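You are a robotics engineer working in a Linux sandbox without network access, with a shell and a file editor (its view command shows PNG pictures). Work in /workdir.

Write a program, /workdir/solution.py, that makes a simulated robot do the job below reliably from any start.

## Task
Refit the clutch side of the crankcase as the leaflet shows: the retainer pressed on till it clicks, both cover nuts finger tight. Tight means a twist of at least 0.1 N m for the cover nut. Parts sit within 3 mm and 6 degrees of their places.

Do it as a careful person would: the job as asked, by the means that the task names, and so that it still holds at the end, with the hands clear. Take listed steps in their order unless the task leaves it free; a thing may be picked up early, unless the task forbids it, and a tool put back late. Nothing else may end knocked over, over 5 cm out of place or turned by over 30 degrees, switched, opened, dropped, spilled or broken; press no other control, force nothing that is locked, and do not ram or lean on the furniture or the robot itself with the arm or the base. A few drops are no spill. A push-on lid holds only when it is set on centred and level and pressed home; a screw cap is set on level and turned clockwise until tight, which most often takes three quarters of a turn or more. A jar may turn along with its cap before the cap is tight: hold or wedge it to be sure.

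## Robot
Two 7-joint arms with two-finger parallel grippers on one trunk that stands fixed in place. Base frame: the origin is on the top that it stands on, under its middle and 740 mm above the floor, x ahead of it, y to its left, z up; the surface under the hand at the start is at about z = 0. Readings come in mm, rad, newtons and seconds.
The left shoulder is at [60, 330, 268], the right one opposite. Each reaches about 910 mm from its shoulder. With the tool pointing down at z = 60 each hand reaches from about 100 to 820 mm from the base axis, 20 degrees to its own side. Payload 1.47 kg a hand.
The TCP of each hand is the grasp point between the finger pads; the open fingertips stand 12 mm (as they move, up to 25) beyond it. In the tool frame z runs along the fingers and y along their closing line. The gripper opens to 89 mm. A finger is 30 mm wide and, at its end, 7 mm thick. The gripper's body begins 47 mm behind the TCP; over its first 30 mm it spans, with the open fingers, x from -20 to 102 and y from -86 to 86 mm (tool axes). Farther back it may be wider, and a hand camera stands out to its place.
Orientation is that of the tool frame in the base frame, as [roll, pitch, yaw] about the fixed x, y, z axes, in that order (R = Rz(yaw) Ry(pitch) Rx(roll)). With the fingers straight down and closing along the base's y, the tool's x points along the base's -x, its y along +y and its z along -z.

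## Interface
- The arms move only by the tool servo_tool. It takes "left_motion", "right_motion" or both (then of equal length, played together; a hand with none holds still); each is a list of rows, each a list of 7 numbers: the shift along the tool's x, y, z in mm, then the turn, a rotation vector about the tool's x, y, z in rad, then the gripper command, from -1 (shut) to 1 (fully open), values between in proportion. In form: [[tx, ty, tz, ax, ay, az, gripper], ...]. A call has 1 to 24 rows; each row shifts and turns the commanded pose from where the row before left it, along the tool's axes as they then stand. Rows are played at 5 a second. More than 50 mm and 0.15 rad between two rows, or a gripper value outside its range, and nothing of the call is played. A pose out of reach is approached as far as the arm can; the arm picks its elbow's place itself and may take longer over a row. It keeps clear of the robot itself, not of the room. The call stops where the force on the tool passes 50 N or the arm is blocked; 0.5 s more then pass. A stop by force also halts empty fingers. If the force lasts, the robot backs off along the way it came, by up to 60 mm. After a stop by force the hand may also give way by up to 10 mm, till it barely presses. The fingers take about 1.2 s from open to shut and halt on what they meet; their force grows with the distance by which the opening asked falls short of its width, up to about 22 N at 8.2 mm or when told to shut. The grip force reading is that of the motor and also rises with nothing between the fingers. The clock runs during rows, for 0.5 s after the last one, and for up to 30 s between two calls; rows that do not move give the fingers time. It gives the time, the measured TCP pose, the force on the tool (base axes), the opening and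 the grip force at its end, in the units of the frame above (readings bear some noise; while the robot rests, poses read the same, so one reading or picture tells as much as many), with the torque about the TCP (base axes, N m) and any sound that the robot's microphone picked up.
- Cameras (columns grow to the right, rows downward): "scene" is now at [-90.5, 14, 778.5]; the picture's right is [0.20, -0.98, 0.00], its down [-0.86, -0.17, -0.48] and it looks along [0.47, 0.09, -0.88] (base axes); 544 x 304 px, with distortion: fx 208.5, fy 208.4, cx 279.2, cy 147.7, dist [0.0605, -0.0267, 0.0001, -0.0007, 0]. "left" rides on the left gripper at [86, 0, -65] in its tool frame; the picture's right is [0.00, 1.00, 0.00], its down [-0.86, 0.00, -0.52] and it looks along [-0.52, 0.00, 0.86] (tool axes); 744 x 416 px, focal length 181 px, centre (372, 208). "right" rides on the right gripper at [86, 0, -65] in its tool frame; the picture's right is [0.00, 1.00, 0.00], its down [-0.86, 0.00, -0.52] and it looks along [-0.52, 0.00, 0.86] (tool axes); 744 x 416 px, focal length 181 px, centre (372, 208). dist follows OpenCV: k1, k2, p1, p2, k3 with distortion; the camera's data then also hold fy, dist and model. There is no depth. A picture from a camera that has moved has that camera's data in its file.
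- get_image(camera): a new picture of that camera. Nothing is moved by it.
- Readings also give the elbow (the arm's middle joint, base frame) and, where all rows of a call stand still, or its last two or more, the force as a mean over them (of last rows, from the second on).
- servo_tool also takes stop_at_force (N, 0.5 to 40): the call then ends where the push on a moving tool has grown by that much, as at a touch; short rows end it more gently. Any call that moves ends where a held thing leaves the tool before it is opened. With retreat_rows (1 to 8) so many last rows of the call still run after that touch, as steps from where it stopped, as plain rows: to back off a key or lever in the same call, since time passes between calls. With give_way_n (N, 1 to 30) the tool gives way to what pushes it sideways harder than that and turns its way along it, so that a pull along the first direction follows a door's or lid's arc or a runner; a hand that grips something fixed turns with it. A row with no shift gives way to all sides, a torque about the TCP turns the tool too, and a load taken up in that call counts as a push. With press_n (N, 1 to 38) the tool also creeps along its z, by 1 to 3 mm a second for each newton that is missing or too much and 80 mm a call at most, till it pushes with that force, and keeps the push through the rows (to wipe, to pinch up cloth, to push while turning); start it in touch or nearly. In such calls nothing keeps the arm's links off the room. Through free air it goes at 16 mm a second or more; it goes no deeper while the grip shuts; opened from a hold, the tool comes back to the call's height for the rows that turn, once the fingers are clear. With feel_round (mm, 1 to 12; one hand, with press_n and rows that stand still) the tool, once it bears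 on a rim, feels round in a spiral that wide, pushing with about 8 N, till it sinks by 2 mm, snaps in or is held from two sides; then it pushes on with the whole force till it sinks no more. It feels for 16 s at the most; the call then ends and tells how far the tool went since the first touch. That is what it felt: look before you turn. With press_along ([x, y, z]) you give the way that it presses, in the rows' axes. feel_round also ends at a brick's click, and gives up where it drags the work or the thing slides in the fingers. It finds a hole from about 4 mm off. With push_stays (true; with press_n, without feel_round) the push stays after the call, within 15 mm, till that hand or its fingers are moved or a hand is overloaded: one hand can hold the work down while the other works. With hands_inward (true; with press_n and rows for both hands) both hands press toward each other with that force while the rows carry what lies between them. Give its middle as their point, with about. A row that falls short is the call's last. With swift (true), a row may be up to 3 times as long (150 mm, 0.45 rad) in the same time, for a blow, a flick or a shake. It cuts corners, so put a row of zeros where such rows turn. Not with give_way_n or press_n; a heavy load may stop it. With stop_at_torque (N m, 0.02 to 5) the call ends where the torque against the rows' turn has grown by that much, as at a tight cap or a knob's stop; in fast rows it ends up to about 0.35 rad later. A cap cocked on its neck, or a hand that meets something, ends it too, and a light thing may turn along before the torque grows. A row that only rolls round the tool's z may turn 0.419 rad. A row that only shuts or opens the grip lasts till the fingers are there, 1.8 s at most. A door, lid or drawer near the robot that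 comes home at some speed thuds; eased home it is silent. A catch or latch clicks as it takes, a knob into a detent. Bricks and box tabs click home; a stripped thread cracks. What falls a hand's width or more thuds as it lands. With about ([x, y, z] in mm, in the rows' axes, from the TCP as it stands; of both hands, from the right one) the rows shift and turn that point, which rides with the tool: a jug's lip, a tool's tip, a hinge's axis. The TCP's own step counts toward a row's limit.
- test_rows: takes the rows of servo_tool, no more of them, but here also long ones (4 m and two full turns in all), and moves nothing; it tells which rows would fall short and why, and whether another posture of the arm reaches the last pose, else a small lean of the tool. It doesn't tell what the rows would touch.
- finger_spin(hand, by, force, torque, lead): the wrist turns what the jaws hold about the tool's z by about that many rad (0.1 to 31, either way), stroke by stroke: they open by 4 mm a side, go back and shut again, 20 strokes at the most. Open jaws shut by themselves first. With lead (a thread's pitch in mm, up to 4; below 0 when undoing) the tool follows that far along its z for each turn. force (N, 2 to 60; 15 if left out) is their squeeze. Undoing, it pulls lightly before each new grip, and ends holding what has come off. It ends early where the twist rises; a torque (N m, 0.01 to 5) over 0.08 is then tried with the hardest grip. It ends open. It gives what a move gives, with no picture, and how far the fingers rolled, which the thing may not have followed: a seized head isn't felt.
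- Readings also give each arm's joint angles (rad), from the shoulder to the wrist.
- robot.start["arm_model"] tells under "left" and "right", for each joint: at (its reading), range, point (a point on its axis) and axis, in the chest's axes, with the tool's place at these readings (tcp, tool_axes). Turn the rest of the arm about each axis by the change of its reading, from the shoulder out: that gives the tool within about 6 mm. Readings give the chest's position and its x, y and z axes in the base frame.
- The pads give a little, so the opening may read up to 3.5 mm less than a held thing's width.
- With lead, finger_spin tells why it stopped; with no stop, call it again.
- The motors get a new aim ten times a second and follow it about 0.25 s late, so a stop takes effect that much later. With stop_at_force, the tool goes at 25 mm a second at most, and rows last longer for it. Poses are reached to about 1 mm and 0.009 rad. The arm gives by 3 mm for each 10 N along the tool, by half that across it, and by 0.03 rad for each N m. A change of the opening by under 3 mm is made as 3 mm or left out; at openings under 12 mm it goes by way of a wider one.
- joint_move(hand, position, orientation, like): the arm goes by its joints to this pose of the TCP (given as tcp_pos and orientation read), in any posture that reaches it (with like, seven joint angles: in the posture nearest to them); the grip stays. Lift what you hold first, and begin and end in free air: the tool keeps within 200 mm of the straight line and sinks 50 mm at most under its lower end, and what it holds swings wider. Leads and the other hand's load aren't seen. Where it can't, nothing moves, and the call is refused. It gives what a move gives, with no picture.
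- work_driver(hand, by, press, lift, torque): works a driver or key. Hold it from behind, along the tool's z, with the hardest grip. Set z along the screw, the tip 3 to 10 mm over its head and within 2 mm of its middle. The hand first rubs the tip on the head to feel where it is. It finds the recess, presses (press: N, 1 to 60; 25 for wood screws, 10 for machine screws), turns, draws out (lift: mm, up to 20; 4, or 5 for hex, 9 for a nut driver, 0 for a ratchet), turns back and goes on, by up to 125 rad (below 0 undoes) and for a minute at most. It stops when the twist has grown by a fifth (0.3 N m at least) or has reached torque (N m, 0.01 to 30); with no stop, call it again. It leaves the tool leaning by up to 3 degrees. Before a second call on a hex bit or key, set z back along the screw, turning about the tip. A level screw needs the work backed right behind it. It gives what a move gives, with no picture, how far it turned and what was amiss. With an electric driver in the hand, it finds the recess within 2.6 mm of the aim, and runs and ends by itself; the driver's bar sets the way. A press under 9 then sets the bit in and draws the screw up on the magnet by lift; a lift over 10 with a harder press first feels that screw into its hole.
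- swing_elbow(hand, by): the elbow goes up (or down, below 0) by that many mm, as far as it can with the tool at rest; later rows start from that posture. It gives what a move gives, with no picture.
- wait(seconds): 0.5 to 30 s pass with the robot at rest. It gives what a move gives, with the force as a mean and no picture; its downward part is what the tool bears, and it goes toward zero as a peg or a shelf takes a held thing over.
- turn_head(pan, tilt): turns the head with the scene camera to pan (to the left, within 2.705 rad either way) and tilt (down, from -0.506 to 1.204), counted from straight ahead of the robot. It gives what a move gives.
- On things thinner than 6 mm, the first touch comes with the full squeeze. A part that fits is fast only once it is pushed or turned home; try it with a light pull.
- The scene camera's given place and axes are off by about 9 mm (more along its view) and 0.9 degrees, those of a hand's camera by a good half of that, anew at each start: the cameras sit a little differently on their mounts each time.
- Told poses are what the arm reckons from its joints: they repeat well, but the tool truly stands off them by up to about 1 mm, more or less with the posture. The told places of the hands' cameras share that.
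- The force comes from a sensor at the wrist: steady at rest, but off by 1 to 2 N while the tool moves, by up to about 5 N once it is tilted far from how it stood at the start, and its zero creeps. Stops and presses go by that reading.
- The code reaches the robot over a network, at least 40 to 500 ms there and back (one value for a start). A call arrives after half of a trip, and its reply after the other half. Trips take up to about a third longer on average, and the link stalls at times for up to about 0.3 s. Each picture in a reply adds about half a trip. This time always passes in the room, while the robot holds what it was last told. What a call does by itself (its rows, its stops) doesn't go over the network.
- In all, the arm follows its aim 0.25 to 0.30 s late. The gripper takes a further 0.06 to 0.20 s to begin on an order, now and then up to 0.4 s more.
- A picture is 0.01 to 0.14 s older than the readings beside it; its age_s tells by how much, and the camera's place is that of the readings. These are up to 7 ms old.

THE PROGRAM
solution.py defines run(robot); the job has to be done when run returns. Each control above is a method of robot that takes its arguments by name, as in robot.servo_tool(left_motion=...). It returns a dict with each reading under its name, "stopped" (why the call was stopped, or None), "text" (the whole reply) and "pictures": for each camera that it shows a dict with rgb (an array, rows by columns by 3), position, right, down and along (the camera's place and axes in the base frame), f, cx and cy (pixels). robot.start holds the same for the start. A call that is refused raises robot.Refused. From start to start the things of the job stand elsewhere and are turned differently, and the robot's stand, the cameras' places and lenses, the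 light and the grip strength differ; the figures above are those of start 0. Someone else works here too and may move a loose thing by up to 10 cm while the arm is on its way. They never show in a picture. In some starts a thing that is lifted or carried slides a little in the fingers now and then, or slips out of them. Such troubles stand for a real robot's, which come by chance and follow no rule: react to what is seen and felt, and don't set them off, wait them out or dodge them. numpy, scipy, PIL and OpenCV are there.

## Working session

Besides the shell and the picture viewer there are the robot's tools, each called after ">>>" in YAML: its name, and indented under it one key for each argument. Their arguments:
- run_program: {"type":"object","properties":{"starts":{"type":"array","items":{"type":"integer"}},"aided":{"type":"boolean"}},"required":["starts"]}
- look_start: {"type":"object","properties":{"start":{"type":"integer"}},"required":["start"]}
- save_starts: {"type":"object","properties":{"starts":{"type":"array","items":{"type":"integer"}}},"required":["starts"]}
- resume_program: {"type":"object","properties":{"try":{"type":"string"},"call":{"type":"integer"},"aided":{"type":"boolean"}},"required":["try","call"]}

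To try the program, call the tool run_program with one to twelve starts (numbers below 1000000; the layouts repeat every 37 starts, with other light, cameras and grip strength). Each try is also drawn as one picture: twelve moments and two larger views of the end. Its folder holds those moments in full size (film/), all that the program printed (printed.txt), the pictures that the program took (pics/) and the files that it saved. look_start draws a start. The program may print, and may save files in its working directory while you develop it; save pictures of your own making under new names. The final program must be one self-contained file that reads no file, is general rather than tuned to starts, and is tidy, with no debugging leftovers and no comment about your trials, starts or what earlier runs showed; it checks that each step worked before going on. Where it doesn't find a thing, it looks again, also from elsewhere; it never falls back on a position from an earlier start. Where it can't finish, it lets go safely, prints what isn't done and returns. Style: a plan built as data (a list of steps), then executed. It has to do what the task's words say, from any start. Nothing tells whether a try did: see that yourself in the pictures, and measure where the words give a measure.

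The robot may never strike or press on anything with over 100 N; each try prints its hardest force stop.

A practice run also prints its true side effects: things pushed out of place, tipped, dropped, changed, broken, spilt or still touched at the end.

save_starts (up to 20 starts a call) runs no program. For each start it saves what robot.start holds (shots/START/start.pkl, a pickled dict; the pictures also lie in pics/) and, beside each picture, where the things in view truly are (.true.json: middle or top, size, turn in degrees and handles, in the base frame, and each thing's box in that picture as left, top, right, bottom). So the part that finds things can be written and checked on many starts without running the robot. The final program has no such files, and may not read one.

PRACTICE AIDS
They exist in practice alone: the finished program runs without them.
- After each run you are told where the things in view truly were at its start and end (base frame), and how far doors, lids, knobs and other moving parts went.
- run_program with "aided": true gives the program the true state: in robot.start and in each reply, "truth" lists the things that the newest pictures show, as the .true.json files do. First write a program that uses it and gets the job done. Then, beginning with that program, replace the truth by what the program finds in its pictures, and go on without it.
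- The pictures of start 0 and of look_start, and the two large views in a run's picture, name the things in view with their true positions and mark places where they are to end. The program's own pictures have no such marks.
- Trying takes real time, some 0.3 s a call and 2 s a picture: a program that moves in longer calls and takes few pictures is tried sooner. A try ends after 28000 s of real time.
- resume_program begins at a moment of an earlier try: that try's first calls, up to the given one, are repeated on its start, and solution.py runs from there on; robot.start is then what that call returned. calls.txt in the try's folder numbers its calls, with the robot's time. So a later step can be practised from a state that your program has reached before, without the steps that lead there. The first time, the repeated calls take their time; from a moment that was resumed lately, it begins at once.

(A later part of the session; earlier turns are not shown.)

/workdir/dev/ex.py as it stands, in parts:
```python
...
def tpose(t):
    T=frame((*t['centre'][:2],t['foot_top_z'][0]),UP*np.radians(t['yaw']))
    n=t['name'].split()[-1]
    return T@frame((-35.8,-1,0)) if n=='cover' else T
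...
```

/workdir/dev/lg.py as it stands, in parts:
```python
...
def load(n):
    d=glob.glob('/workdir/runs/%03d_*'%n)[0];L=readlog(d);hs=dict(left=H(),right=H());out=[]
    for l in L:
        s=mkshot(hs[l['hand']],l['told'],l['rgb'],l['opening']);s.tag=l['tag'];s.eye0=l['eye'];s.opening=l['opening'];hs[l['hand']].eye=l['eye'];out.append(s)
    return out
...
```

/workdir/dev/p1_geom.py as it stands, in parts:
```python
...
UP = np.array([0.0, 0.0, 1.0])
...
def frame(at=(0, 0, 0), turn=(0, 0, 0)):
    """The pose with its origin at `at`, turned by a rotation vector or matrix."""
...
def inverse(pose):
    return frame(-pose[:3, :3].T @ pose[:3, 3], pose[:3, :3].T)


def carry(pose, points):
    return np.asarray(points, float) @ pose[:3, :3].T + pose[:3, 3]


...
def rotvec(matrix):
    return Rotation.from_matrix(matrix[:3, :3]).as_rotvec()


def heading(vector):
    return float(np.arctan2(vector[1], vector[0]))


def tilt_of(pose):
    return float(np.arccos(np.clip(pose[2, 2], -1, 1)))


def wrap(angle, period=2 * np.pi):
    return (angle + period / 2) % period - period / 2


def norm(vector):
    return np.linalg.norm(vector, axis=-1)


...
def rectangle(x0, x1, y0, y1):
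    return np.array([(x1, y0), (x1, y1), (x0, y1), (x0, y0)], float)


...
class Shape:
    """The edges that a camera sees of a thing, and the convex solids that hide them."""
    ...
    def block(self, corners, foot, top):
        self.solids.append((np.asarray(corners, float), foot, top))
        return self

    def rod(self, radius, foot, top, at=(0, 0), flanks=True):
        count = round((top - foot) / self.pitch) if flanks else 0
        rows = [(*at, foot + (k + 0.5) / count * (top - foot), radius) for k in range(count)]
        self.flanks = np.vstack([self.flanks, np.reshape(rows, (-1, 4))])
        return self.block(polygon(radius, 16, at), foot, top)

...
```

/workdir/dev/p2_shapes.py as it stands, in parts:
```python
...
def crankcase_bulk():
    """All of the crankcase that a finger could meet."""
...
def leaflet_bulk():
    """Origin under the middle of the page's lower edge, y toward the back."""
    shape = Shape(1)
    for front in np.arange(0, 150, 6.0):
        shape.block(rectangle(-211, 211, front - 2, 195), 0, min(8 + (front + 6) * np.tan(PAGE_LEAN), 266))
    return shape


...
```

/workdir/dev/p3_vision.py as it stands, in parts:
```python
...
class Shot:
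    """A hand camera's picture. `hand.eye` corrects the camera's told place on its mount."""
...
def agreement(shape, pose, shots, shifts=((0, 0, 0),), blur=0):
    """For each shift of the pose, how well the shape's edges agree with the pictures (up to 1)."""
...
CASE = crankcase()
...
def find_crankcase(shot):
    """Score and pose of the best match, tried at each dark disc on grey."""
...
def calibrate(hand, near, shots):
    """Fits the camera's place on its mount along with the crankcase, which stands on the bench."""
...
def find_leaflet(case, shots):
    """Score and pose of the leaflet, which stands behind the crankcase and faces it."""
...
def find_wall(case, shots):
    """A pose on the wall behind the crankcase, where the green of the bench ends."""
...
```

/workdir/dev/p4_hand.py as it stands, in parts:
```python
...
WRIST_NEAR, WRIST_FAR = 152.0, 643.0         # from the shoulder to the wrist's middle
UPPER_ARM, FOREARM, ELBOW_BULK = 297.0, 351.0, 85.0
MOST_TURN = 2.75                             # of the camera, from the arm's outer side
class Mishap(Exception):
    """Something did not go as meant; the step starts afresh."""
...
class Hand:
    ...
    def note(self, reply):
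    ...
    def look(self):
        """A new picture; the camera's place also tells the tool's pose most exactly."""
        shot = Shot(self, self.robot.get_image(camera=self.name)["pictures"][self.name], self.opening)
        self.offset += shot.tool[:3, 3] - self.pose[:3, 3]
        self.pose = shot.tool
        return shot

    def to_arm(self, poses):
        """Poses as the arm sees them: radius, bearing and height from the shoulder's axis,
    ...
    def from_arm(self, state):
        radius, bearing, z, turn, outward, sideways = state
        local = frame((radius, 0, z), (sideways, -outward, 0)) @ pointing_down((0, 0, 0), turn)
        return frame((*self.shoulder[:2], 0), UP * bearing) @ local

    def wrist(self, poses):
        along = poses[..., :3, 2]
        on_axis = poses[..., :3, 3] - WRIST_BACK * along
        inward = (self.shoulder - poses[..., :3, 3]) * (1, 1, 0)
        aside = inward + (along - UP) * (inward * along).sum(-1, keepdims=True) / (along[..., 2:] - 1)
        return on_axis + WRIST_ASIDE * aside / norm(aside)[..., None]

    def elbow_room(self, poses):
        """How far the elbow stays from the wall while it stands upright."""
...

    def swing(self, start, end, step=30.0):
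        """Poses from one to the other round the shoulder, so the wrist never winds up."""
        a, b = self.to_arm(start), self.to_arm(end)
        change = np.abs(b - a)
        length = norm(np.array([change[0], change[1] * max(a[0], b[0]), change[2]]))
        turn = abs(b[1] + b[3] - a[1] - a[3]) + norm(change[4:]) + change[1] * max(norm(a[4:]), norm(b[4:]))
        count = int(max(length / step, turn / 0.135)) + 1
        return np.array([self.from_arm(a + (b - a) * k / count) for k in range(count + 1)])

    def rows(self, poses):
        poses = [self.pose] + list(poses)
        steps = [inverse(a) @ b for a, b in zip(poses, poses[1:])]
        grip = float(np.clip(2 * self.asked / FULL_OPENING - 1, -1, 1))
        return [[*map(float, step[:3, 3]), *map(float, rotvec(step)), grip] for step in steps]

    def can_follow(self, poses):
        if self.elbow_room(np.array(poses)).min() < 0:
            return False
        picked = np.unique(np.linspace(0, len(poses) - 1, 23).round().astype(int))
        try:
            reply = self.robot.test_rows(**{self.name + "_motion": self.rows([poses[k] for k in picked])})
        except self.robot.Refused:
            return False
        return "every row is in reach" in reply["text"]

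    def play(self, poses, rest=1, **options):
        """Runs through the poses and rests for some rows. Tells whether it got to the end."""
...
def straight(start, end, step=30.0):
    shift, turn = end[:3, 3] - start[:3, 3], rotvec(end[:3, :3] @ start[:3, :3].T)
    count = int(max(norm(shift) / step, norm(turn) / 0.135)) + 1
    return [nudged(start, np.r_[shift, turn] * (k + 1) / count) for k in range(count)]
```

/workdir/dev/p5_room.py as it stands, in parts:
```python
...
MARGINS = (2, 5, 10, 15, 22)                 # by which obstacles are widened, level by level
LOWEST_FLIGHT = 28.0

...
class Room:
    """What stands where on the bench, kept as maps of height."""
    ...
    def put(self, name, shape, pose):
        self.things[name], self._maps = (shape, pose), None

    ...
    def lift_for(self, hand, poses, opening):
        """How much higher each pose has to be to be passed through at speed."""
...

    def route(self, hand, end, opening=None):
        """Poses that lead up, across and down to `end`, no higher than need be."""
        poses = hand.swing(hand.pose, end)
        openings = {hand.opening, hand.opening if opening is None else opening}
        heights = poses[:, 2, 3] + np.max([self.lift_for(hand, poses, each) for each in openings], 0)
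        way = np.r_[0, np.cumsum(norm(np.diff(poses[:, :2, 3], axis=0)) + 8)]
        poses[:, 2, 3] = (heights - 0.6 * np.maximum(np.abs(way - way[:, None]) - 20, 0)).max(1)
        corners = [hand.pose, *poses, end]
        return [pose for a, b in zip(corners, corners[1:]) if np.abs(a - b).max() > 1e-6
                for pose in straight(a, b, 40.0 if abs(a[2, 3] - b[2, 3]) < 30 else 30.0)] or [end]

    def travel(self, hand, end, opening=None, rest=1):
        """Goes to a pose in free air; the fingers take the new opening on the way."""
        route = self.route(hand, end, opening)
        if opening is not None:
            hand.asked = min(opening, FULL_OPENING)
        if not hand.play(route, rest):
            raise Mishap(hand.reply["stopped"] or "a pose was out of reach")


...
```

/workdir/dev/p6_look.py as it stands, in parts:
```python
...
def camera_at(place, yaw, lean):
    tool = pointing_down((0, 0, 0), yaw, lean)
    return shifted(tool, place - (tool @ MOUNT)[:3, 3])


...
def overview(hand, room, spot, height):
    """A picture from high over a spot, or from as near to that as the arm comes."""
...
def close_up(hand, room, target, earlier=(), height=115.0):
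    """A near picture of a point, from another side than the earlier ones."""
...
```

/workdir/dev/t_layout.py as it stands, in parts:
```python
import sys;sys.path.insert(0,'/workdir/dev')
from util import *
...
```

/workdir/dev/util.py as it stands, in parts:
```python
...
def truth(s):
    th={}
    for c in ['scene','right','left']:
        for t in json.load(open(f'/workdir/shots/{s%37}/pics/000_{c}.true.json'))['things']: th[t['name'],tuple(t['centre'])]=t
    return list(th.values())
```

View /workdir/tmp/a.png

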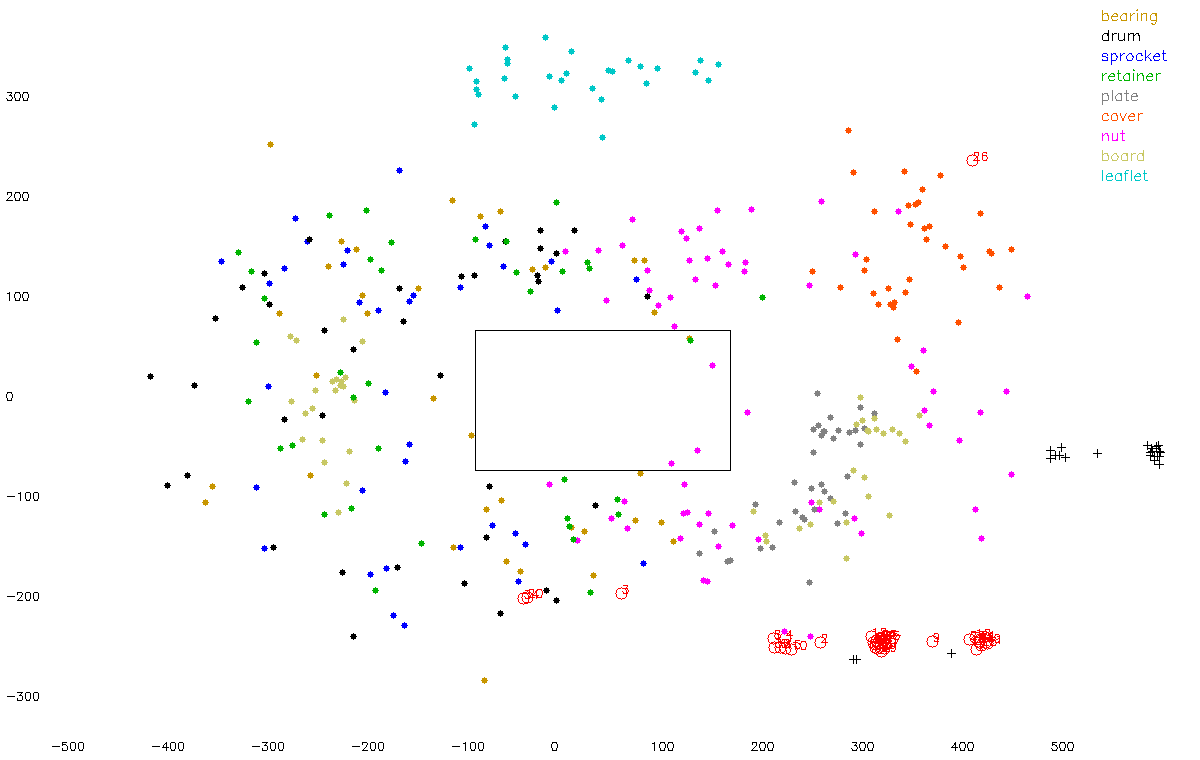

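```bash
cd /workdir; python - <<'E'
import re
p='dev/p5_room.py';s=open(p).read()
s=s.replace("LOWEST_FLIGHT = 28.0","LOWEST_FLIGHT = 42.0")
old=s[s.index("    def route(self, hand"):s.index("    def travel(self")]
new='''    def route(self, hand, end, opening=None):
        """Poses that lead up, across and down to `end`, no higher than need be."""
        openings = {hand.opening, hand.opening if opening is None else opening}
        for tucked in (False, True):
            poses = hand.swing(hand.pose, end, tucked)
            lift = np.max([self.lift_for(hand, poses, each) for each in openings], 0)
            if lift.max() < TOO_TALL:
                break
        else:
            return None
        way = np.r_[0, np.cumsum(norm(np.diff(poses[:, :2, 3], axis=0)) + 8)]
        poses[:, 2, 3] = (poses[:, 2, 3] + lift - 0.6 * np.maximum(np.abs(way - way[:, None]) - 20, 0)).max(1)
        corners = [hand.pose, *poses, end]
        return [pose for a, b in zip(corners, corners[1:]) if np.abs(a - b).max() > 1e-6
                for pose in straight(a, b, 40.0 if abs(a[2, 3] - b[2, 3]) < 30 else 30.0)] or [end]

'''
s=s.replace(old,new).replace("LOWEST_FLIGHT = 42.0","LOWEST_FLIGHT, TOO_TALL = 42.0, 400.0")
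s=s.replace("        if not hand.play(route, rest):","        if route is None:\n            raise Mishap(\"no way leads there\")\n        if not hand.play(route, rest):")
open(p,'w').write(s)
p='dev/p4_hand.py';s=open(p).read()
old=s[s.index("    def swing(self"):s.index("    def rows(self")]
new='''    def swing(self, start, end, tucked=False, step=30.0):
        """Poses from one to the other round the shoulder, so the wrist never winds up."""
        states = [self.to_arm(start), self.to_arm(end)]
        if tucked:
            states[1:1] = [np.array([180, state[1], max(state[2], 220), state[3], 0, 0]) for state in states]
        poses = [start]
        for a, b in zip(states, states[1:]):
            change = np.abs(b - a)
            length = norm(np.array([change[0], change[1] * max(a[0], b[0]), change[2]]))
            turn = abs(b[1] + b[3] - a[1] - a[3]) + norm(change[4:]) + change[1] * max(norm(a[4:]), norm(b[4:]))
            count = int(max(length / step, turn / 0.135)) + 1
            poses += [self.from_arm(a + (b - a) * (k + 1) / count) for k in range(count)]
        return np.array(poses)

'''
s=s.replace(old,new)
s=s.replace("        if self.elbow_room(np.array(poses)).min() < 0:","        if poses is None or self.elbow_room(np.array(poses)).min() < 0:")
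open(p,'w').write(s)
E
cat > dev/dv.py <<'E'
"""dev-only logging"""
import pickle,numpy as np,time
from p1_geom import *
np.set_printoptions(precision=2,suppress=True,linewidth=200)
TAG=['']
def install(Hand):
    look=Hand.look;note=Hand.note
    f=open('log.stream','wb');g=open('arm.stream','wb')
    def logged(h):
        s=look(h)
        pickle.dump(dict(tag=TAG[0],hand=h.name,told=s.told,rgb=s.rgb.astype(np.uint8),eye=h.eye.copy(),opening=h.opening,time=h.reply['time']),f);f.flush()
        return s
    def noted(h,r):
        note(h,r)
        pickle.dump(dict(tag=TAG[0],hand=h.name,pose=h.pose,q=r[h.name+'_joint angles'],elbow=h.elbow,time=r['time'],stopped=r.get('stopped'),force=h.force,opening=h.opening),g);g.flush()
    Hand.look=logged;Hand.note=noted
def show(T): return '%s rv %s'%(T[:3,3],np.degrees(rotvec(T)))
E
cat > solution.py <<'E'
import sys; sys.path.insert(0,'/workdir/dev')
from p6_look import *
import dv
from dv import TAG,show
dv.install(Hand)
def run(robot):
    hands=[Hand(robot,n) for n in('left','right')]
    starts=[Shot(h,robot.start['pictures'][h.name],89) for h in hands]
    case=max((find_crankcase(s) for s in starts),key=lambda m:m[0])[1]
    L,R=sorted(hands,key=lambda h:norm(h.shoulder-case[:3,3]))
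    st=R.to_arm(R.pose);st[0]=230;st[2]=620;R.play(R.swing(R.pose,R.from_arm(st),step=44))
    L.wall=find_wall(case,starts)
    room=Room();room.put('case',crankcase_bulk(),case)
    room.put('pole',Shape(1).rod(32,0,900,flanks=False).rod(55,0,60,flanks=False),np.eye(4))
    room.put('wall',Shape(1).block(rectangle(-1500,1500,-15,300),0,2000),L.wall)
    mid=carry(case,(50,0,0));az=heading(mid-L.shoulder);shots=[]
    sg=np.sign(L.to_arm(L.pose)[3]);TAG[0]='cal'
    for t in (1.9*sg,0,-1.9*sg):
        P=camera_at(mid+(50*np.cos(az+t),50*np.sin(az+t),230),az+t,0)
        if not shots: room.travel(L,frame((*P[:2,3],L.pose[2,3]),P[:3,:3]),rest=0)
        room.travel(L,P,rest=2);shots.append(L.look())
    case=calibrate(L,case,shots)
    room.put('case',crankcase_bulk(),case)
    sc,leaf=find_leaflet(case,shots+[s for s in starts if s.hand is L]);print('wall',(inverse(case)@L.wall)[1,3].round(),'cal',np.array([agreement(CASE,case,[s])[0] for s in shots]),'leaflet',round(sc,2))
    room.put('leaflet',leaflet_bulk(),leaf)
    TAG[0]='survey';truth={}
    def fix():
        if L.name=='right' or 1:
            e0=L.elbow
            out=L.wrist(L.pose)-L.shoulder;n=np.cross(out,UP);n/=norm(n)
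            side=(L.elbow-L.shoulder)@n
            if abs(side)>70:
                t=L.reply['time'];L.note(robot.swing_elbow(hand=L.name,by=150));print('  elbow',round(side),'->',round((L.elbow-L.shoulder)@n),round(L.reply['time']-t,1),end='')
    for k,x in enumerate((-350,-240,-120,10,140,270,400)):
        s=overview(L,room,carry(case,(x,110*(-1)**k,0)),270)
        if s is None: print('no view',x)
        else: shots.append(s)
        for t in robot.get_image(camera=L.name)['truth']: truth[t['name'],tuple(t['centre'])]=t
        fix()
    for t in robot.start['truth']: truth[t['name'],tuple(t['centre'])]=t
    things=sorted(truth.values(),key=lambda t:-carry(inverse(case),t['centre'])[0])
    import pickle;pickle.dump(dict(case=case,leaf=leaf,truth=things,wall=L.wall),open('meta.pkl','wb'))
    print(len(things),'things')
    for k,t in enumerate(things):
        if 'leaflet' in t['name']: continue
        a,b=np.array(t['size'][:2])/2
        room.put(k,Shape(1).block(rectangle(-a,a,-b,b),0,t['foot_top_z'][1]),frame((*t['centre'][:2],0),UP*np.radians(t['yaw'])))
    for t in things:
        if 'board' in t['name'] or 'leaflet' in t['name']: continue
        TAG[0]=t['name'];ss=[];c=np.array(t['centre'])+np.r_[np.random.uniform(-3,3,2),0]
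        for i in range(2):
            try: s=close_up(L,room,c,ss)
            except Mishap as e: print('MISHAP',t['name'],e);s=None
            if s is None: print('no close up',t['name'])
            else: ss.append(s)
            fix()
    print('done',L.reply['time'])
E
```

```text
(no output)
```

>>> run_program:
  starts: [0,1,2,3,6,7,10,26,9,11,12,13]
  aided: true

```text
start 0: the program ran to its end; ended at 152 s after 95 calls; force stops 0; side effects: none; picture: runs/015_start0/film.png
truly, at the start (base frame, mm): needle bearing middle [210.0, 331.0, 7.0], turned -91.0 degrees; clutch drum middle [252.0, 455.0, 13.0], turned -125.0 degrees; rim sprocket middle [525.0, 255.0, 4.0], turned 107.0 degrees; steel side plate middle [180.0, 151.0, 23.0], turned -148.0 degrees; sprocket cover middle [302.0, 41.0, 18.0], turned -155.0 degrees; push-on retainer middle [610.0, 531.0, 15.0], turned 158.0 degrees; cover nut middle [279.0, 397.0, 6.0], turned -136.0 degrees; cover nut middle [132.0, -93.0, 6.0], turned 39.0 degrees; clutch leaflet middle [688.0, 139.0, 133.0], turned -135.0 degrees
truly, at the end (base frame, mm): needle bearing middle [210.0, 331.0, 7.0], turned -91.0 degrees; clutch drum middle [252.0, 455.0, 13.0], turned -125.0 degrees; rim sprocket middle [525.0, 255.0, 4.0], turned 107.0 degrees; steel side plate middle [180.0, 151.0, 23.0], turned -148.0 degrees; sprocket cover middle [302.0, 41.0, 18.0], turned -155.0 degrees; push-on retainer middle [610.0, 531.0, 15.0], turned 158.0 degrees; square parts board middle [576.0, 444.0, 8.0], turned -150.0 degrees; clutch leaflet middle [688.0, 139.0, 133.0], turned -135.0 degrees
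wall 509.0 cal [0.68 0.65 0.69] leaflet 0.77
  elbow -78 -> -30 1.811 things
  elbow 81 -> 66 1.5  elbow -228 -> -27 2.3  elbow 103 -> 43 1.7  elbow 103 -> 51 1.8done 151.2

start 1: the program ran to its end; ended at 185 s after 88 calls; force stops 0; side effects: none; picture: runs/015_start1/film.png
truly, at the start (base frame, mm): needle bearing middle [505.0, 578.0, 7.0], turned -114.0 degrees; clutch drum middle [803.0, 588.0, 20.0], turned -121.0 degrees; rim sprocket middle [634.0, 763.0, 4.0], turned -99.0 degrees; steel side plate middle [284.0, 412.0, 23.0], turned -107.0 degrees; sprocket cover middle [424.0, 43.0, 18.0], turned 97.0 degrees; push-on retainer middle [704.0, 396.0, 5.0], turned -130.0 degrees; cover nut middle [392.0, 492.0, 6.0], turned 162.0 degrees; cover nut middle [527.0, 245.0, 6.0], turned -179.0 degrees; narrow parts board middle [271.0, 370.0, 11.0], turned -107.0 degrees
truly, at the end (base frame, mm): needle bearing middle [505.0, 578.0, 7.0], turned -114.0 degrees; clutch drum middle [803.0, 588.0, 20.0], turned -121.0 degrees; rim sprocket middle [634.0, 763.0, 4.0], turned -99.0 degrees; steel side plate middle [284.0, 412.0, 23.0], turned -107.0 degrees; sprocket cover middle [424.0, 43.0, 18.0], turned 97.0 degrees; push-on retainer middle [704.0, 396.0, 5.0], turned -130.0 degrees; square parts board middle [707.0, 630.0, 8.0], turned -139.0 degrees; narrow parts board middle [271.0, 370.0, 11.0], turned -107.0 degrees
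wall 509.0 cal [0.66 0.67 0.68] leaflet 0.77
  elbow 104 -> 44 3.211 things
  elbow -158 -> -28 2.7done 183.5

start 2: the program ran to its end; ended at 136 s after 96 calls; force stops 0; side effects: none; picture: runs/015_start2/film.png
truly, at the start (base frame, mm): needle bearing middle [412.0, 216.0, 7.0], turned 149.0 degrees; clutch drum middle [631.0, 684.0, 13.0], turned 21.0 degrees; rim sprocket middle [352.0, 470.0, 4.0], turned -44.0 degrees; steel side plate middle [173.0, 162.0, 23.0], turned -130.0 degrees; sprocket cover middle [250.0, 38.0, 18.0], turned 29.0 degrees; push-on retainer middle [307.0, 433.0, 5.0], turned 177.0 degrees; cover nut middle [205.0, 310.0, 6.0], turned 105.0 degrees; cover nut middle [378.0, 123.0, 6.0], turned 59.0 degrees; clutch leaflet middle [597.0, 53.0, 133.0], turned -146.0 degrees; square parts board middle [589.0, 493.0, 8.0], turned -135.0 degrees; narrow parts board middle [144.0, 128.0, 11.0], turned -130.0 degrees
truly, at the end (base frame, mm): clutch drum middle [631.0, 684.0, 13.0], turned 21.0 degrees; rim sprocket middle [352.0, 470.0, 4.0], turned -44.0 degrees; steel side plate middle [173.0, 162.0, 23.0], turned -130.0 degrees; sprocket cover middle [250.0, 38.0, 18.0], turned 29.0 degrees; push-on retainer middle [307.0, 433.0, 5.0], turned 177.0 degrees; square parts board middle [589.0, 493.0, 8.0], turned -135.0 degrees
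wall 503.0 cal [0.65 0.65 0.67] leaflet 0.76
  elbow -106 -> -80 1.311 things
  elbow -85 -> -55 1.2  elbow -172 -> -65 1.5  elbow -97 -> -42 1.5done 135.5

start 3: the program ran to its end; ended at 146 s after 102 calls; force stops 0; side effects: none; picture: runs/015_start3/film.png
truly, at the start (base frame, mm): needle bearing middle [166.0, 739.0, 7.0], turned -3.0 degrees; clutch drum middle [334.0, 736.0, 18.0], turned -50.0 degrees; rim sprocket middle [426.0, 467.0, 4.0], turned 19.0 degrees; steel side plate middle [228.0, 133.0, 23.0], turned -84.0 degrees; sprocket cover middle [482.0, 48.0, 18.0], turned -104.0 degrees; push-on retainer middle [393.0, 581.0, 5.0], turned 155.0 degrees; cover nut middle [443.0, 235.0, 6.0], turned -23.0 degrees; cover nut middle [17.0, 141.0, 6.0], turned 157.0 degrees; narrow parts board middle [233.0, 89.0, 11.0], turned -84.0 degrees; square parts board middle [244.0, 639.0, 8.0], turned -86.0 degrees
truly, at the end (base frame, mm): needle bearing middle [166.0, 739.0, 7.0], turned -3.0 degrees; clutch drum middle [334.0, 736.0, 18.0], turned -50.0 degrees; rim sprocket middle [426.0, 467.0, 4.0], turned 19.0 degrees; steel side plate middle [228.0, 133.0, 23.0], turned -84.0 degrees; sprocket cover middle [482.0, 48.0, 18.0], turned -104.0 degrees; push-on retainer middle [393.0, 581.0, 5.0], turned 155.0 degrees; cover nut middle [17.0, 141.0, 6.0], turned 157.0 degrees; square parts board middle [244.0, 639.0, 8.0], turned -86.0 degrees
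wall 504.0 cal [0.69 0.69 0.68] leaflet 0.79
  elbow -112 -> -36 1.3  elbow 101 -> 77 1.3  elbow 93 -> 58 1.211 things
  elbow 195 -> 63 1.6  elbow -293 -> -230 1.4  elbow -261 -> -98 1.7  elbow -82 -> -55 1.1done 146.2

start 6: the program ran to its end; ended at 143 s after 94 calls; force stops 0; side effects: none; picture: runs/015_start6/film.png
truly, at the start (base frame, mm): needle bearing middle [316.0, 416.0, 7.0], turned -63.0 degrees; clutch drum middle [328.0, 529.0, 13.0], turned -75.0 degrees; rim sprocket middle [604.0, 665.0, 14.0], turned -126.0 degrees; steel side plate middle [199.0, 295.0, 23.0], turned -107.0 degrees; sprocket cover middle [315.0, 12.0, 18.0], turned -68.0 degrees; push-on retainer middle [577.0, 329.0, 5.0], turned -163.0 degrees; cover nut middle [87.0, 114.0, 6.0], turned -160.0 degrees; cover nut middle [62.0, 181.0, 6.0], turned 66.0 degrees; square parts board middle [641.0, 580.0, 8.0], turned -137.0 degrees; clutch leaflet middle [614.0, 173.0, 133.0], turned -135.0 degrees
truly, at the end (base frame, mm): needle bearing middle [316.0, 416.0, 7.0], turned -63.0 degrees; clutch drum middle [328.0, 529.0, 13.0], turned -75.0 degrees; rim sprocket middle [604.0, 665.0, 14.0], turned -126.0 degrees; steel side plate middle [199.0, 295.0, 23.0], turned -107.0 degrees; sprocket cover middle [315.0, 12.0, 18.0], turned -68.0 degrees; push-on retainer middle [577.0, 329.0, 5.0], turned -163.0 degrees; cover nut middle [87.0, 114.0, 6.0], turned -160.0 degrees; cover nut middle [62.0, 181.0, 6.0], turned 66.0 degrees; square parts board middle [641.0, 580.0, 8.0], turned -137.0 degrees
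wall 486.0 cal [0.67 0.67 0.68] leaflet 0.76
11 things
  elbow -85 -> -65 1.4  elbow -109 -> -103 1.7  elbow -172 -> -32 1.7done 142.3

start 7: the program ran to its end; ended at 147 s after 92 calls; force stops 0; side effects: none; picture: runs/015_start7/film.png
truly, at the start (base frame, mm): needle bearing middle [415.0, 251.0, 15.0], turned 136.0 degrees; clutch drum middle [645.0, 594.0, 21.0], turned 141.0 degrees; rim sprocket middle [494.0, 246.0, 4.0], turned 112.0 degrees; steel side plate middle [227.0, 191.0, 23.0], turned -147.0 degrees; sprocket cover middle [325.0, 7.0, 18.0], turned 16.0 degrees; push-on retainer middle [461.0, 585.0, 15.0], turned -84.0 degrees; cover nut middle [439.0, 171.0, 6.0], turned -116.0 degrees; cover nut middle [278.0, 362.0, 6.0], turned 11.0 degrees; square parts board middle [541.0, 622.0, 8.0], turned -134.0 degrees; clutch leaflet middle [701.0, 130.0, 133.0], turned -136.0 degrees
truly, at the end (base frame, mm): clutch drum middle [645.0, 594.0, 21.0], turned 141.0 degrees; rim sprocket middle [494.0, 246.0, 4.0], turned 112.0 degrees; steel side plate middle [227.0, 191.0, 23.0], turned -147.0 degrees; sprocket cover middle [325.0, 7.0, 18.0], turned 16.0 degrees; push-on retainer middle [461.0, 585.0, 15.0], turned -84.0 degrees; square parts board middle [541.0, 622.0, 8.0], turned -134.0 degrees
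wall 496.0 cal [0.65 0.64 0.69] leaflet 0.78
  elbow 91 -> 75 1.911 things
  elbow 77 -> 52 1.7done 146.9

start 10: the program ran to its end; ended at 181 s after 96 calls; force stops 0; side effects: none; picture: runs/015_start10/film.png
truly, at the start (base frame, mm): needle bearing middle [372.0, 495.0, 7.0], turned -97.0 degrees; clutch drum middle [500.0, 622.0, 13.0], turned -76.0 degrees; rim sprocket middle [738.0, 455.0, 4.0], turned 91.0 degrees; steel side plate middle [181.0, 109.0, 23.0], turned -138.0 degrees; sprocket cover middle [206.0, -63.0, 18.0], turned 33.0 degrees; push-on retainer middle [472.0, 201.0, 5.0], turned -44.0 degrees; cover nut middle [213.0, 306.0, 6.0], turned -79.0 degrees; clutch leaflet middle [624.0, 87.0, 133.0], turned -144.0 degrees
truly, at the end (base frame, mm): clutch drum middle [500.0, 622.0, 13.0], turned -76.0 degrees; rim sprocket middle [738.0, 455.0, 4.0], turned 91.0 degrees; steel side plate middle [181.0, 109.0, 23.0], turned -138.0 degrees; sprocket cover middle [206.0, -63.0, 18.0], turned 33.0 degrees; square parts board middle [554.0, 457.0, 8.0], turned -135.0 degrees; clutch leaflet middle [624.0, 87.0, 133.0], turned -144.0 degrees
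wall 527.0 cal [0.66 0.64 0.68] leaflet 0.73
11 things
  elbow 156 -> 56 2.3  elbow 71 -> 37 2.1  elbow -212 -> -107 2.4  elbow -107 -> -88 2.1  elbow -143 -> -47 2.3  elbow -125 -> -19 2.5  elbow 77 -> 56 2.1done 180.4

start 26: the program ran to its end; ended at 126 s after 85 calls; force stops 0; side effects: none; picture: runs/015_start26/film.png
truly, at the start (base frame, mm): needle bearing middle [438.0, -555.0, 7.0], turned -43.0 degrees; clutch drum middle [795.0, -756.0, 13.0], turned 66.0 degrees; rim sprocket middle [567.0, -707.0, 4.0], turned -41.0 degrees; steel side plate middle [473.0, -146.0, 23.0], turned 168.0 degrees; sprocket cover middle [239.0, -256.0, 18.0], turned 134.0 degrees; push-on retainer middle [754.0, -614.0, 15.0], turned -121.0 degrees; cover nut middle [385.0, -449.0, 6.0], turned -124.0 degrees; cover nut middle [209.0, -346.0, 6.0], turned -91.0 degrees; clutch leaflet middle [279.0, -649.0, 133.0], turned 131.0 degrees; narrow parts board middle [430.0, -137.0, 11.0], turned 168.0 degrees
truly, at the end (base frame, mm): needle bearing middle [438.0, -555.0, 7.0], turned -43.0 degrees; clutch drum middle [795.0, -756.0, 13.0], turned 66.0 degrees; rim sprocket middle [567.0, -707.0, 4.0], turned -41.0 degrees; steel side plate middle [473.0, -146.0, 23.0], turned 168.0 degrees; sprocket cover middle [239.0, -256.0, 18.0], turned 134.0 degrees; push-on retainer middle [754.0, -614.0, 15.0], turned -121.0 degrees; cover nut middle [385.0, -449.0, 6.0], turned -124.0 degrees; cover nut middle [209.0, -346.0, 6.0], turned -91.0 degrees; square parts board middle [670.0, -624.0, 8.0], turned 135.0 degrees
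wall 488.0 cal [0.67 0.71 0.67] leaflet 0.74
11 things
MISHAP sprocket cover stopped in row 9 (right hand): the arm was blocked (forearm on something outside); the commanded pose is now the measured one
no close up sprocket cover
MISHAP sprocket cover stopped in row 3 (right hand): the arm was blocked (forearm on something outside); the commanded pose is now the measured one
no close up sprocket cover
  elbow -171 -> -62 1.6done 126.1

start 9: the program ran to its end; ended at 149 s after 90 calls; force stops 0; side effects: none; picture: runs/015_start9/film.png
truly, at the start (base frame, mm): needle bearing middle [692.0, 499.0, 17.0], turned -75.0 degrees; clutch drum middle [601.0, 323.0, 13.0], turned -31.0 degrees; rim sprocket middle [320.0, 480.0, 4.0], turned 77.0 degrees; steel side plate middle [263.0, 210.0, 23.0], turned -138.0 degrees; sprocket cover middle [294.0, 15.0, 18.0], turned -104.0 degrees; push-on retainer middle [775.0, 562.0, 15.0], turned -175.0 degrees; cover nut middle [571.0, 245.0, 6.0], turned 89.0 degrees; cover nut middle [187.0, 304.0, 6.0], turned -3.0 degrees; narrow parts board middle [230.0, 180.0, 11.0], turned -138.0 degrees; square parts board middle [704.0, 520.0, 8.0], turned -122.0 degrees
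truly, at the end (base frame, mm): needle bearing middle [692.0, 499.0, 17.0], turned -75.0 degrees; clutch drum middle [601.0, 323.0, 13.0], turned -31.0 degrees; rim sprocket middle [320.0, 480.0, 4.0], turned 77.0 degrees; steel side plate middle [263.0, 210.0, 23.0], turned -138.0 degrees; sprocket cover middle [294.0, 15.0, 18.0], turned -104.0 degrees; push-on retainer middle [775.0, 562.0, 15.0], turned -175.0 degrees; square parts board middle [704.0, 520.0, 8.0], turned -122.0 degrees; clutch leaflet middle [745.0, 194.0, 133.0], turned -133.0 degrees
wall 492.0 cal [0.66 0.67 0.7 ] leaflet 0.75
11 things
  elbow 92 -> 23 2.3  elbow -88 -> -70 1.6  elbow -218 -> -12 2.6  elbow 117 -> 37 1.9done 148.7

start 11: the program ran to its end; ended at 173 s after 91 calls; force stops 0; side effects: none; picture: runs/015_start11/film.png
truly, at the start (base frame, mm): needle bearing middle [437.0, 540.0, 7.0], turned 163.0 degrees; clutch drum middle [644.0, 327.0, 13.0], turned 7.0 degrees; rim sprocket middle [713.0, 486.0, 14.0], turned 145.0 degrees; steel side plate middle [301.0, 452.0, 23.0], turned -100.0 degrees; sprocket cover middle [320.0, 33.0, 18.0], turned -134.0 degrees; push-on retainer middle [532.0, 723.0, 5.0], turned -70.0 degrees; cover nut middle [163.0, 243.0, 6.0], turned 8.0 degrees; cover nut middle [309.0, 187.0, 6.0], turned -133.0 degrees; clutch leaflet middle [674.0, 118.0, 133.0], turned -138.0 degrees; narrow parts board middle [294.0, 409.0, 11.0], turned -100.0 degrees
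truly, at the end (base frame, mm): needle bearing middle [437.0, 540.0, 7.0], turned 163.0 degrees; clutch drum middle [644.0, 327.0, 13.0], turned 7.0 degrees; rim sprocket middle [713.0, 486.0, 14.0], turned 145.0 degrees; steel side plate middle [301.0, 452.0, 23.0], turned -100.0 degrees; sprocket cover middle [320.0, 33.0, 18.0], turned -134.0 degrees; push-on retainer middle [532.0, 723.0, 5.0], turned -70.0 degrees; cover nut middle [163.0, 243.0, 6.0], turned 8.0 degrees; square parts board middle [733.0, 531.0, 8.0], turned -144.0 degrees; narrow parts board middle [294.0, 409.0, 11.0], turned -100.0 degrees
wall 492.0 cal [0.66 0.65 0.68] leaflet 0.74
  elbow 94 -> 74 2.411 things
  elbow -120 -> -29 2.2  elbow -75 -> -52 1.9  elbow -79 -> -58 1.9  elbow 80 -> 61 1.9done 172.1

start 12: the program ran to its end; ended at 154 s after 93 calls; force stops 0; side effects: none; picture: runs/015_start12/film.png
truly, at the start (base frame, mm): needle bearing middle [707.0, 521.0, 17.0], turned 41.0 degrees; clutch drum middle [444.0, 617.0, 13.0], turned -39.0 degrees; rim sprocket middle [406.0, 520.0, 4.0], turned 121.0 degrees; steel side plate middle [190.0, 234.0, 23.0], turned -111.0 degrees; sprocket cover middle [434.0, -11.0, 18.0], turned 0.0 degrees; push-on retainer middle [756.0, 511.0, 15.0], turned -58.0 degrees; cover nut middle [231.0, 375.0, 6.0], turned -56.0 degrees; cover nut middle [413.0, 155.0, 6.0], turned -169.0 degrees; clutch leaflet middle [702.0, 249.0, 133.0], turned -131.0 degrees
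truly, at the end (base frame, mm): needle bearing middle [707.0, 521.0, 17.0], turned 41.0 degrees; clutch drum middle [444.0, 617.0, 13.0], turned -39.0 degrees; rim sprocket middle [406.0, 520.0, 4.0], turned 121.0 degrees; steel side plate middle [190.0, 234.0, 23.0], turned -111.0 degrees; sprocket cover middle [434.0, -11.0, 18.0], turned 0.0 degrees; push-on retainer middle [756.0, 511.0, 15.0], turned -58.0 degrees; cover nut middle [231.0, 375.0, 6.0], turned -56.0 degrees; square parts board middle [667.0, 538.0, 8.0], turned -131.0 degrees; clutch leaflet middle [702.0, 249.0, 133.0], turned -131.0 degrees
wall 492.0 cal [0.67 0.66 0.68] leaflet 0.77
  elbow -71 -> -39 2.411 things
  elbow -156 -> -56 2.1  elbow -100 -> -38 2.0done 153.7

start 13: the program ran to its end; ended at 150 s after 93 calls; force stops 0; side effects: none; picture: runs/015_start13/film.png
truly, at the start (base frame, mm): needle bearing middle [632.0, 716.0, 7.0], turned 133.0 degrees; clutch drum middle [610.0, 319.0, 13.0], turned -23.0 degrees; rim sprocket middle [422.0, 564.0, 4.0], turned 75.0 degrees; steel side plate middle [178.0, 265.0, 23.0], turned -137.0 degrees; sprocket cover middle [230.0, 115.0, 18.0], turned -144.0 degrees; push-on retainer middle [410.0, 255.0, 13.0], turned -140.0 degrees; cover nut middle [494.0, 186.0, 6.0], turned 66.0 degrees; cover nut middle [337.0, 436.0, 6.0], turned 163.0 degrees; square parts board middle [624.0, 528.0, 8.0], turned -135.0 degrees; narrow parts board middle [146.0, 235.0, 11.0], turned -137.0 degrees; clutch leaflet middle [739.0, 191.0, 133.0], turned -128.0 degrees
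truly, at the end (base frame, mm): needle bearing middle [632.0, 716.0, 7.0], turned 133.0 degrees; clutch drum middle [610.0, 319.0, 13.0], turned -23.0 degrees; rim sprocket middle [422.0, 564.0, 4.0], turned 75.0 degrees; steel side plate middle [178.0, 265.0, 23.0], turned -137.0 degrees; sprocket cover middle [230.0, 115.0, 18.0], turned -144.0 degrees; push-on retainer middle [410.0, 255.0, 13.0], turned -140.0 degrees; square parts board middle [624.0, 528.0, 8.0], turned -135.0 degrees
wall 490.0 cal [0.6  0.66 0.7 ] leaflet 0.79
11 things
  elbow 135 -> 135 2.6  elbow -79 -> -60 1.6  elbow 74 -> 54 1.6  elbow 139 -> 29 2.2done 149.7
```

```bash
cd /workdir; ls runs | tail -13; cat > dev/t_elbow.py <<'E'
import sys;sys.path.insert(0,'/workdir/dev')
import pickle,numpy as np
from p1_geom import *
np.set_printoptions(precision=2,suppress=True,linewidth=200)
def stream(p):
    f=open(p,'rb');L=[]
    while True:
        try: L.append(pickle.load(f))
        except Exception: return L
if __name__=='__main__':
  d=sys.argv[1];m=pickle.load(open(d+'/meta.pkl','rb'))
  A=stream(d+'/arm.stream');name=A[-1]['hand'];sh=np.array([60,330 if name=='left' else -330,268])
  for a in A[int(sys.argv[2]):int(sys.argv[3])]:
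    if a['hand']!=name: continue
    o=a['pose'][:3,3]-sh
    print(a['tag'][-8:].ljust(8),'r%4d b%5.2f z%4d'%(norm(o[:2]),heading(o),a['pose'][2,3]),'turn%5.2f'%wrap(heading(a['pose'][:,0])-heading(o)),'tilt%5.2f'%(np.pi-tilt_of(a['pose'])),np.array(a['q']),'elb',(a['elbow']-sh).round(),'wall%5d'%-carry(inverse(m['wall']),a['elbow'])[1],'STOP' if a['stopped'] else '')
E
python dev/t_elbow.py runs/015_start26 0 100
```

```text
014_start8
015_start0
015_start1
015_start10
015_start11
015_start12
015_start13
015_start2
015_start26
015_start3
015_start6
015_start7
015_start9
         r 374 b-0.60 z 391 turn-2.54 tilt 0.00 [-0.9  -0.34  0.24  1.9   0.08  1.57  2.47] elb [-21.  47. 293.] wall  269 
cal      r 456 b-0.14 z 392 turn-1.97 tilt 0.00 [-0.61 -0.06  0.46  1.63  0.03  1.56  1.95] elb [ 37.   2. 295.] wall  278 
cal      r 454 b-0.14 z 166 turn-1.98 tilt 0.00 [-0.57  0.03  0.44  2.2  -0.01  0.92  1.98] elb [ 59. -12. 292.] wall  283 
cal      r 405 b-0.21 z 167 turn-0.01 tilt 0.00 [-0.52 -0.14  0.3   2.37  0.05  0.91 -0.04] elb [ 15.   9. 297.] wall  267 
cal      r 455 b-0.29 z 167 turn 1.98 tilt 0.01 [-0.47  0.03  0.18  2.19 -0.01  0.93 -1.97] elb [ 58. -18. 291.] wall  278 
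survey   r 727 b-0.62 z 182 turn 0.00 tilt 0.30 [-0.56  0.73 -0.1   1.22  0.09  0.89 -0.05] elb [ 197. -129.  182.] wall  298 
survey   r 692 b-0.30 z 182 turn-0.01 tilt 0.30 [-0.29  0.59 -0.02  1.45  0.01  0.8   0.  ] elb [198. -60. 214.] wall  347 
survey   r 500 b-0.55 z 183 turn 0.00 tilt 0.30 [-0.41 -0.02 -0.14  2.31  0.    0.55 -0.01] elb [ 38. -25. 294.] wall  259 
survey   r 482 b-0.09 z 181 turn-0.00 tilt 0.30 [-0.17 -0.08  0.08  2.37 -0.    0.55  0.01] elb [ 29.  -1. 296.] wall  270 
survey   r 230 b-0.37 z 205 turn 0.01 tilt 0.00 [-0.35 -0.89 -0.02  2.8  -0.02  1.23  0.01] elb [-183.   65.  226.] wall  168 
survey   r 318 b 0.35 z 182 turn-0.00 tilt 0.30 [ 0.17 -0.73  0.2   2.88  0.21  0.69 -0.15] elb [-158.  -17.  252.] wall  127 
survey   r 230 b 0.55 z 229 turn 0.01 tilt 0.25 [ 0.24 -0.65  0.25  2.56  0.12  1.48 -0.15] elb [-135.  -20.  264.] wall  141 
et cover r 202 b 0.29 z 184 turn 0.64 tilt 0.29 [ 0.14 -0.82 -0.09  2.81  0.17  1.33 -0.91] elb [-175.  -30.  239.] wall  106 STOP
et cover r 198 b 0.25 z 182 turn 0.75 tilt 0.32 [ 0.08 -0.84 -0.12  2.84  0.18  1.33 -1.07] elb [-184.  -21.  233.] wall  106 STOP
over nut r 165 b-0.12 z  84 turn-0.00 tilt 0.30 [-0.28 -0.63  0.19  3.    0.12  1.07 -0.1 ] elb [-123.   46.  267.] wall  196 
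over nut r 198 b 0.23 z  65 turn-2.44 tilt 0.31 [-0.5  -0.72  1.06  2.93  0.55  0.99  2.16] elb [-131.  124.  237.] wall  246 
over nut r 198 b 0.23 z  63 turn-2.44 tilt 0.30 [-0.   -0.47  0.44  2.96  0.05  0.87  2.55] elb [-89.  23. 283.] wall  204 
de plate r 379 b 0.42 z 102 turn-0.00 tilt 0.30 [ 0.16  0.12  0.27  2.26 -0.04  1.07  0.03] elb [ 82.  27. 285.] wall  327 
de plate r 379 b 0.42 z 102 turn-0.00 tilt 0.30 [ 0.16  0.12  0.27  2.26 -0.04  1.07  0.03] elb [ 82.  27. 285.] wall  327 
de plate r 452 b 0.44 z  73 turn-1.77 tilt 0.00 [ 0.3   0.19  0.14  2.3  -0.04  0.65  1.8 ] elb [100.  39. 278.] wall  348 
over nut r 292 b-0.19 z  84 turn-0.86 tilt 0.30 [-0.1  -0.17 -0.21  2.66  0.21  0.88  0.58] elb [ -0. -11. 297.] wall  242 
over nut r 350 b-0.42 z  98 turn 1.82 tilt 0.30 [-0.02 -0.19 -0.28  2.67 -0.56  0.7  -1.26] elb [ -5. -14. 297.] wall  237 
over nut r 349 b-0.42 z  84 turn 1.82 tilt 0.30 [-0.02 -0.14 -0.28  2.67 -0.58  0.65 -1.23] elb [  7. -15. 297.] wall  245 
 bearing r 368 b-0.54 z  86 turn 0.00 tilt 0.30 [-0.16  0.13 -0.39  2.31  0.05  1.02 -0.04] elb [ 81. -33. 284.] wall  284 
 bearing r 441 b-0.52 z  56 turn-1.77 tilt 0.00 [-0.01  0.23 -0.51  2.34  0.19  0.6   1.63] elb [112. -26. 275.] wall  311 
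sprocket r 566 b-0.60 z  83 turn-0.39 tilt 0.30 [-0.46  0.73 -0.26  1.41  0.27  1.32  0.21] elb [ 203. -115.  185.] wall  312 
sprocket r 629 b-0.68 z  82 turn 1.44 tilt 0.31 [-0.52  0.75 -0.1   1.39 -0.26  1.08 -1.22] elb [ 205. -122.  178.] wall  308 
retainer r 695 b-0.46 z  58 turn 0.77 tilt 0.30 [-0.61  0.83  0.13  1.4   0.19  0.72 -0.96] elb [ 210. -138.  159.] wall  300 
retainer r 764 b-0.39 z  57 turn 0.34 tilt 0.30 [-0.41  1.08 -0.01  0.96  0.17  0.82 -0.46] elb [ 260. -112.   92.] wall  354 
tch drum r 733 b-0.52 z  57 turn-0.00 tilt 0.30 [-0.4   0.92 -0.18  1.27  0.21  0.67 -0.11] elb [ 240. -112.  136.] wall  340 
tch drum r 842 b-0.52 z  60 turn-0.00 tilt 0.60 [-0.46  1.31 -0.16  0.69  0.22  0.55 -0.08] elb [ 262. -140.   25.] wall  336 
```

```bash
cd /workdir; sed -i 's/ELBOW_BULK = 297.0, 351.0, 85.0/ELBOW_BULK = 297.0, 351.0, 120.0/' dev/p4_hand.py; python - <<'E'
import sys,glob;sys.path.insert(0,'dev')
from t_elbow import *
for d in sorted(glob.glob('runs/015*')):
    m=pickle.load(open(d+'/meta.pkl','rb'));A=stream(d+'/arm.stream');name=A[-1]['hand']
    print(d,[(int(-carry(inverse(m['wall']),a['elbow'])[1]),int(-carry(inverse(m['wall']),a['pose'][:3,3])[1])) for a in A if a['hand']!=name])
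E
sed -i "s/;print('  elbow'.*//" solution.py; grep -n "swing_elbow" solution.py
```

```text
runs/015_start0 [(285, 302), (290, 292)]
runs/015_start1 [(293, 334), (293, 309)]
runs/015_start10 [(290, 275), (308, 289)]
runs/015_start11 [(248, 224), (278, 247)]
runs/015_start12 [(258, 249), (279, 261)]
runs/015_start13 [(279, 293), (282, 284)]
runs/015_start2 [(289, 324), (287, 302)]
runs/015_start26 [(709, 646), (708, 680)]
runs/015_start3 [(644, 372), (720, 552)]
runs/015_start6 [(279, 342), (276, 308)]
runs/015_start7 [(256, 207), (283, 242)]
runs/015_start9 [(301, 337), (307, 305)]
33:                t=L.reply['time'];L.note(robot.swing_elbow(hand=L.name,by=150))
```

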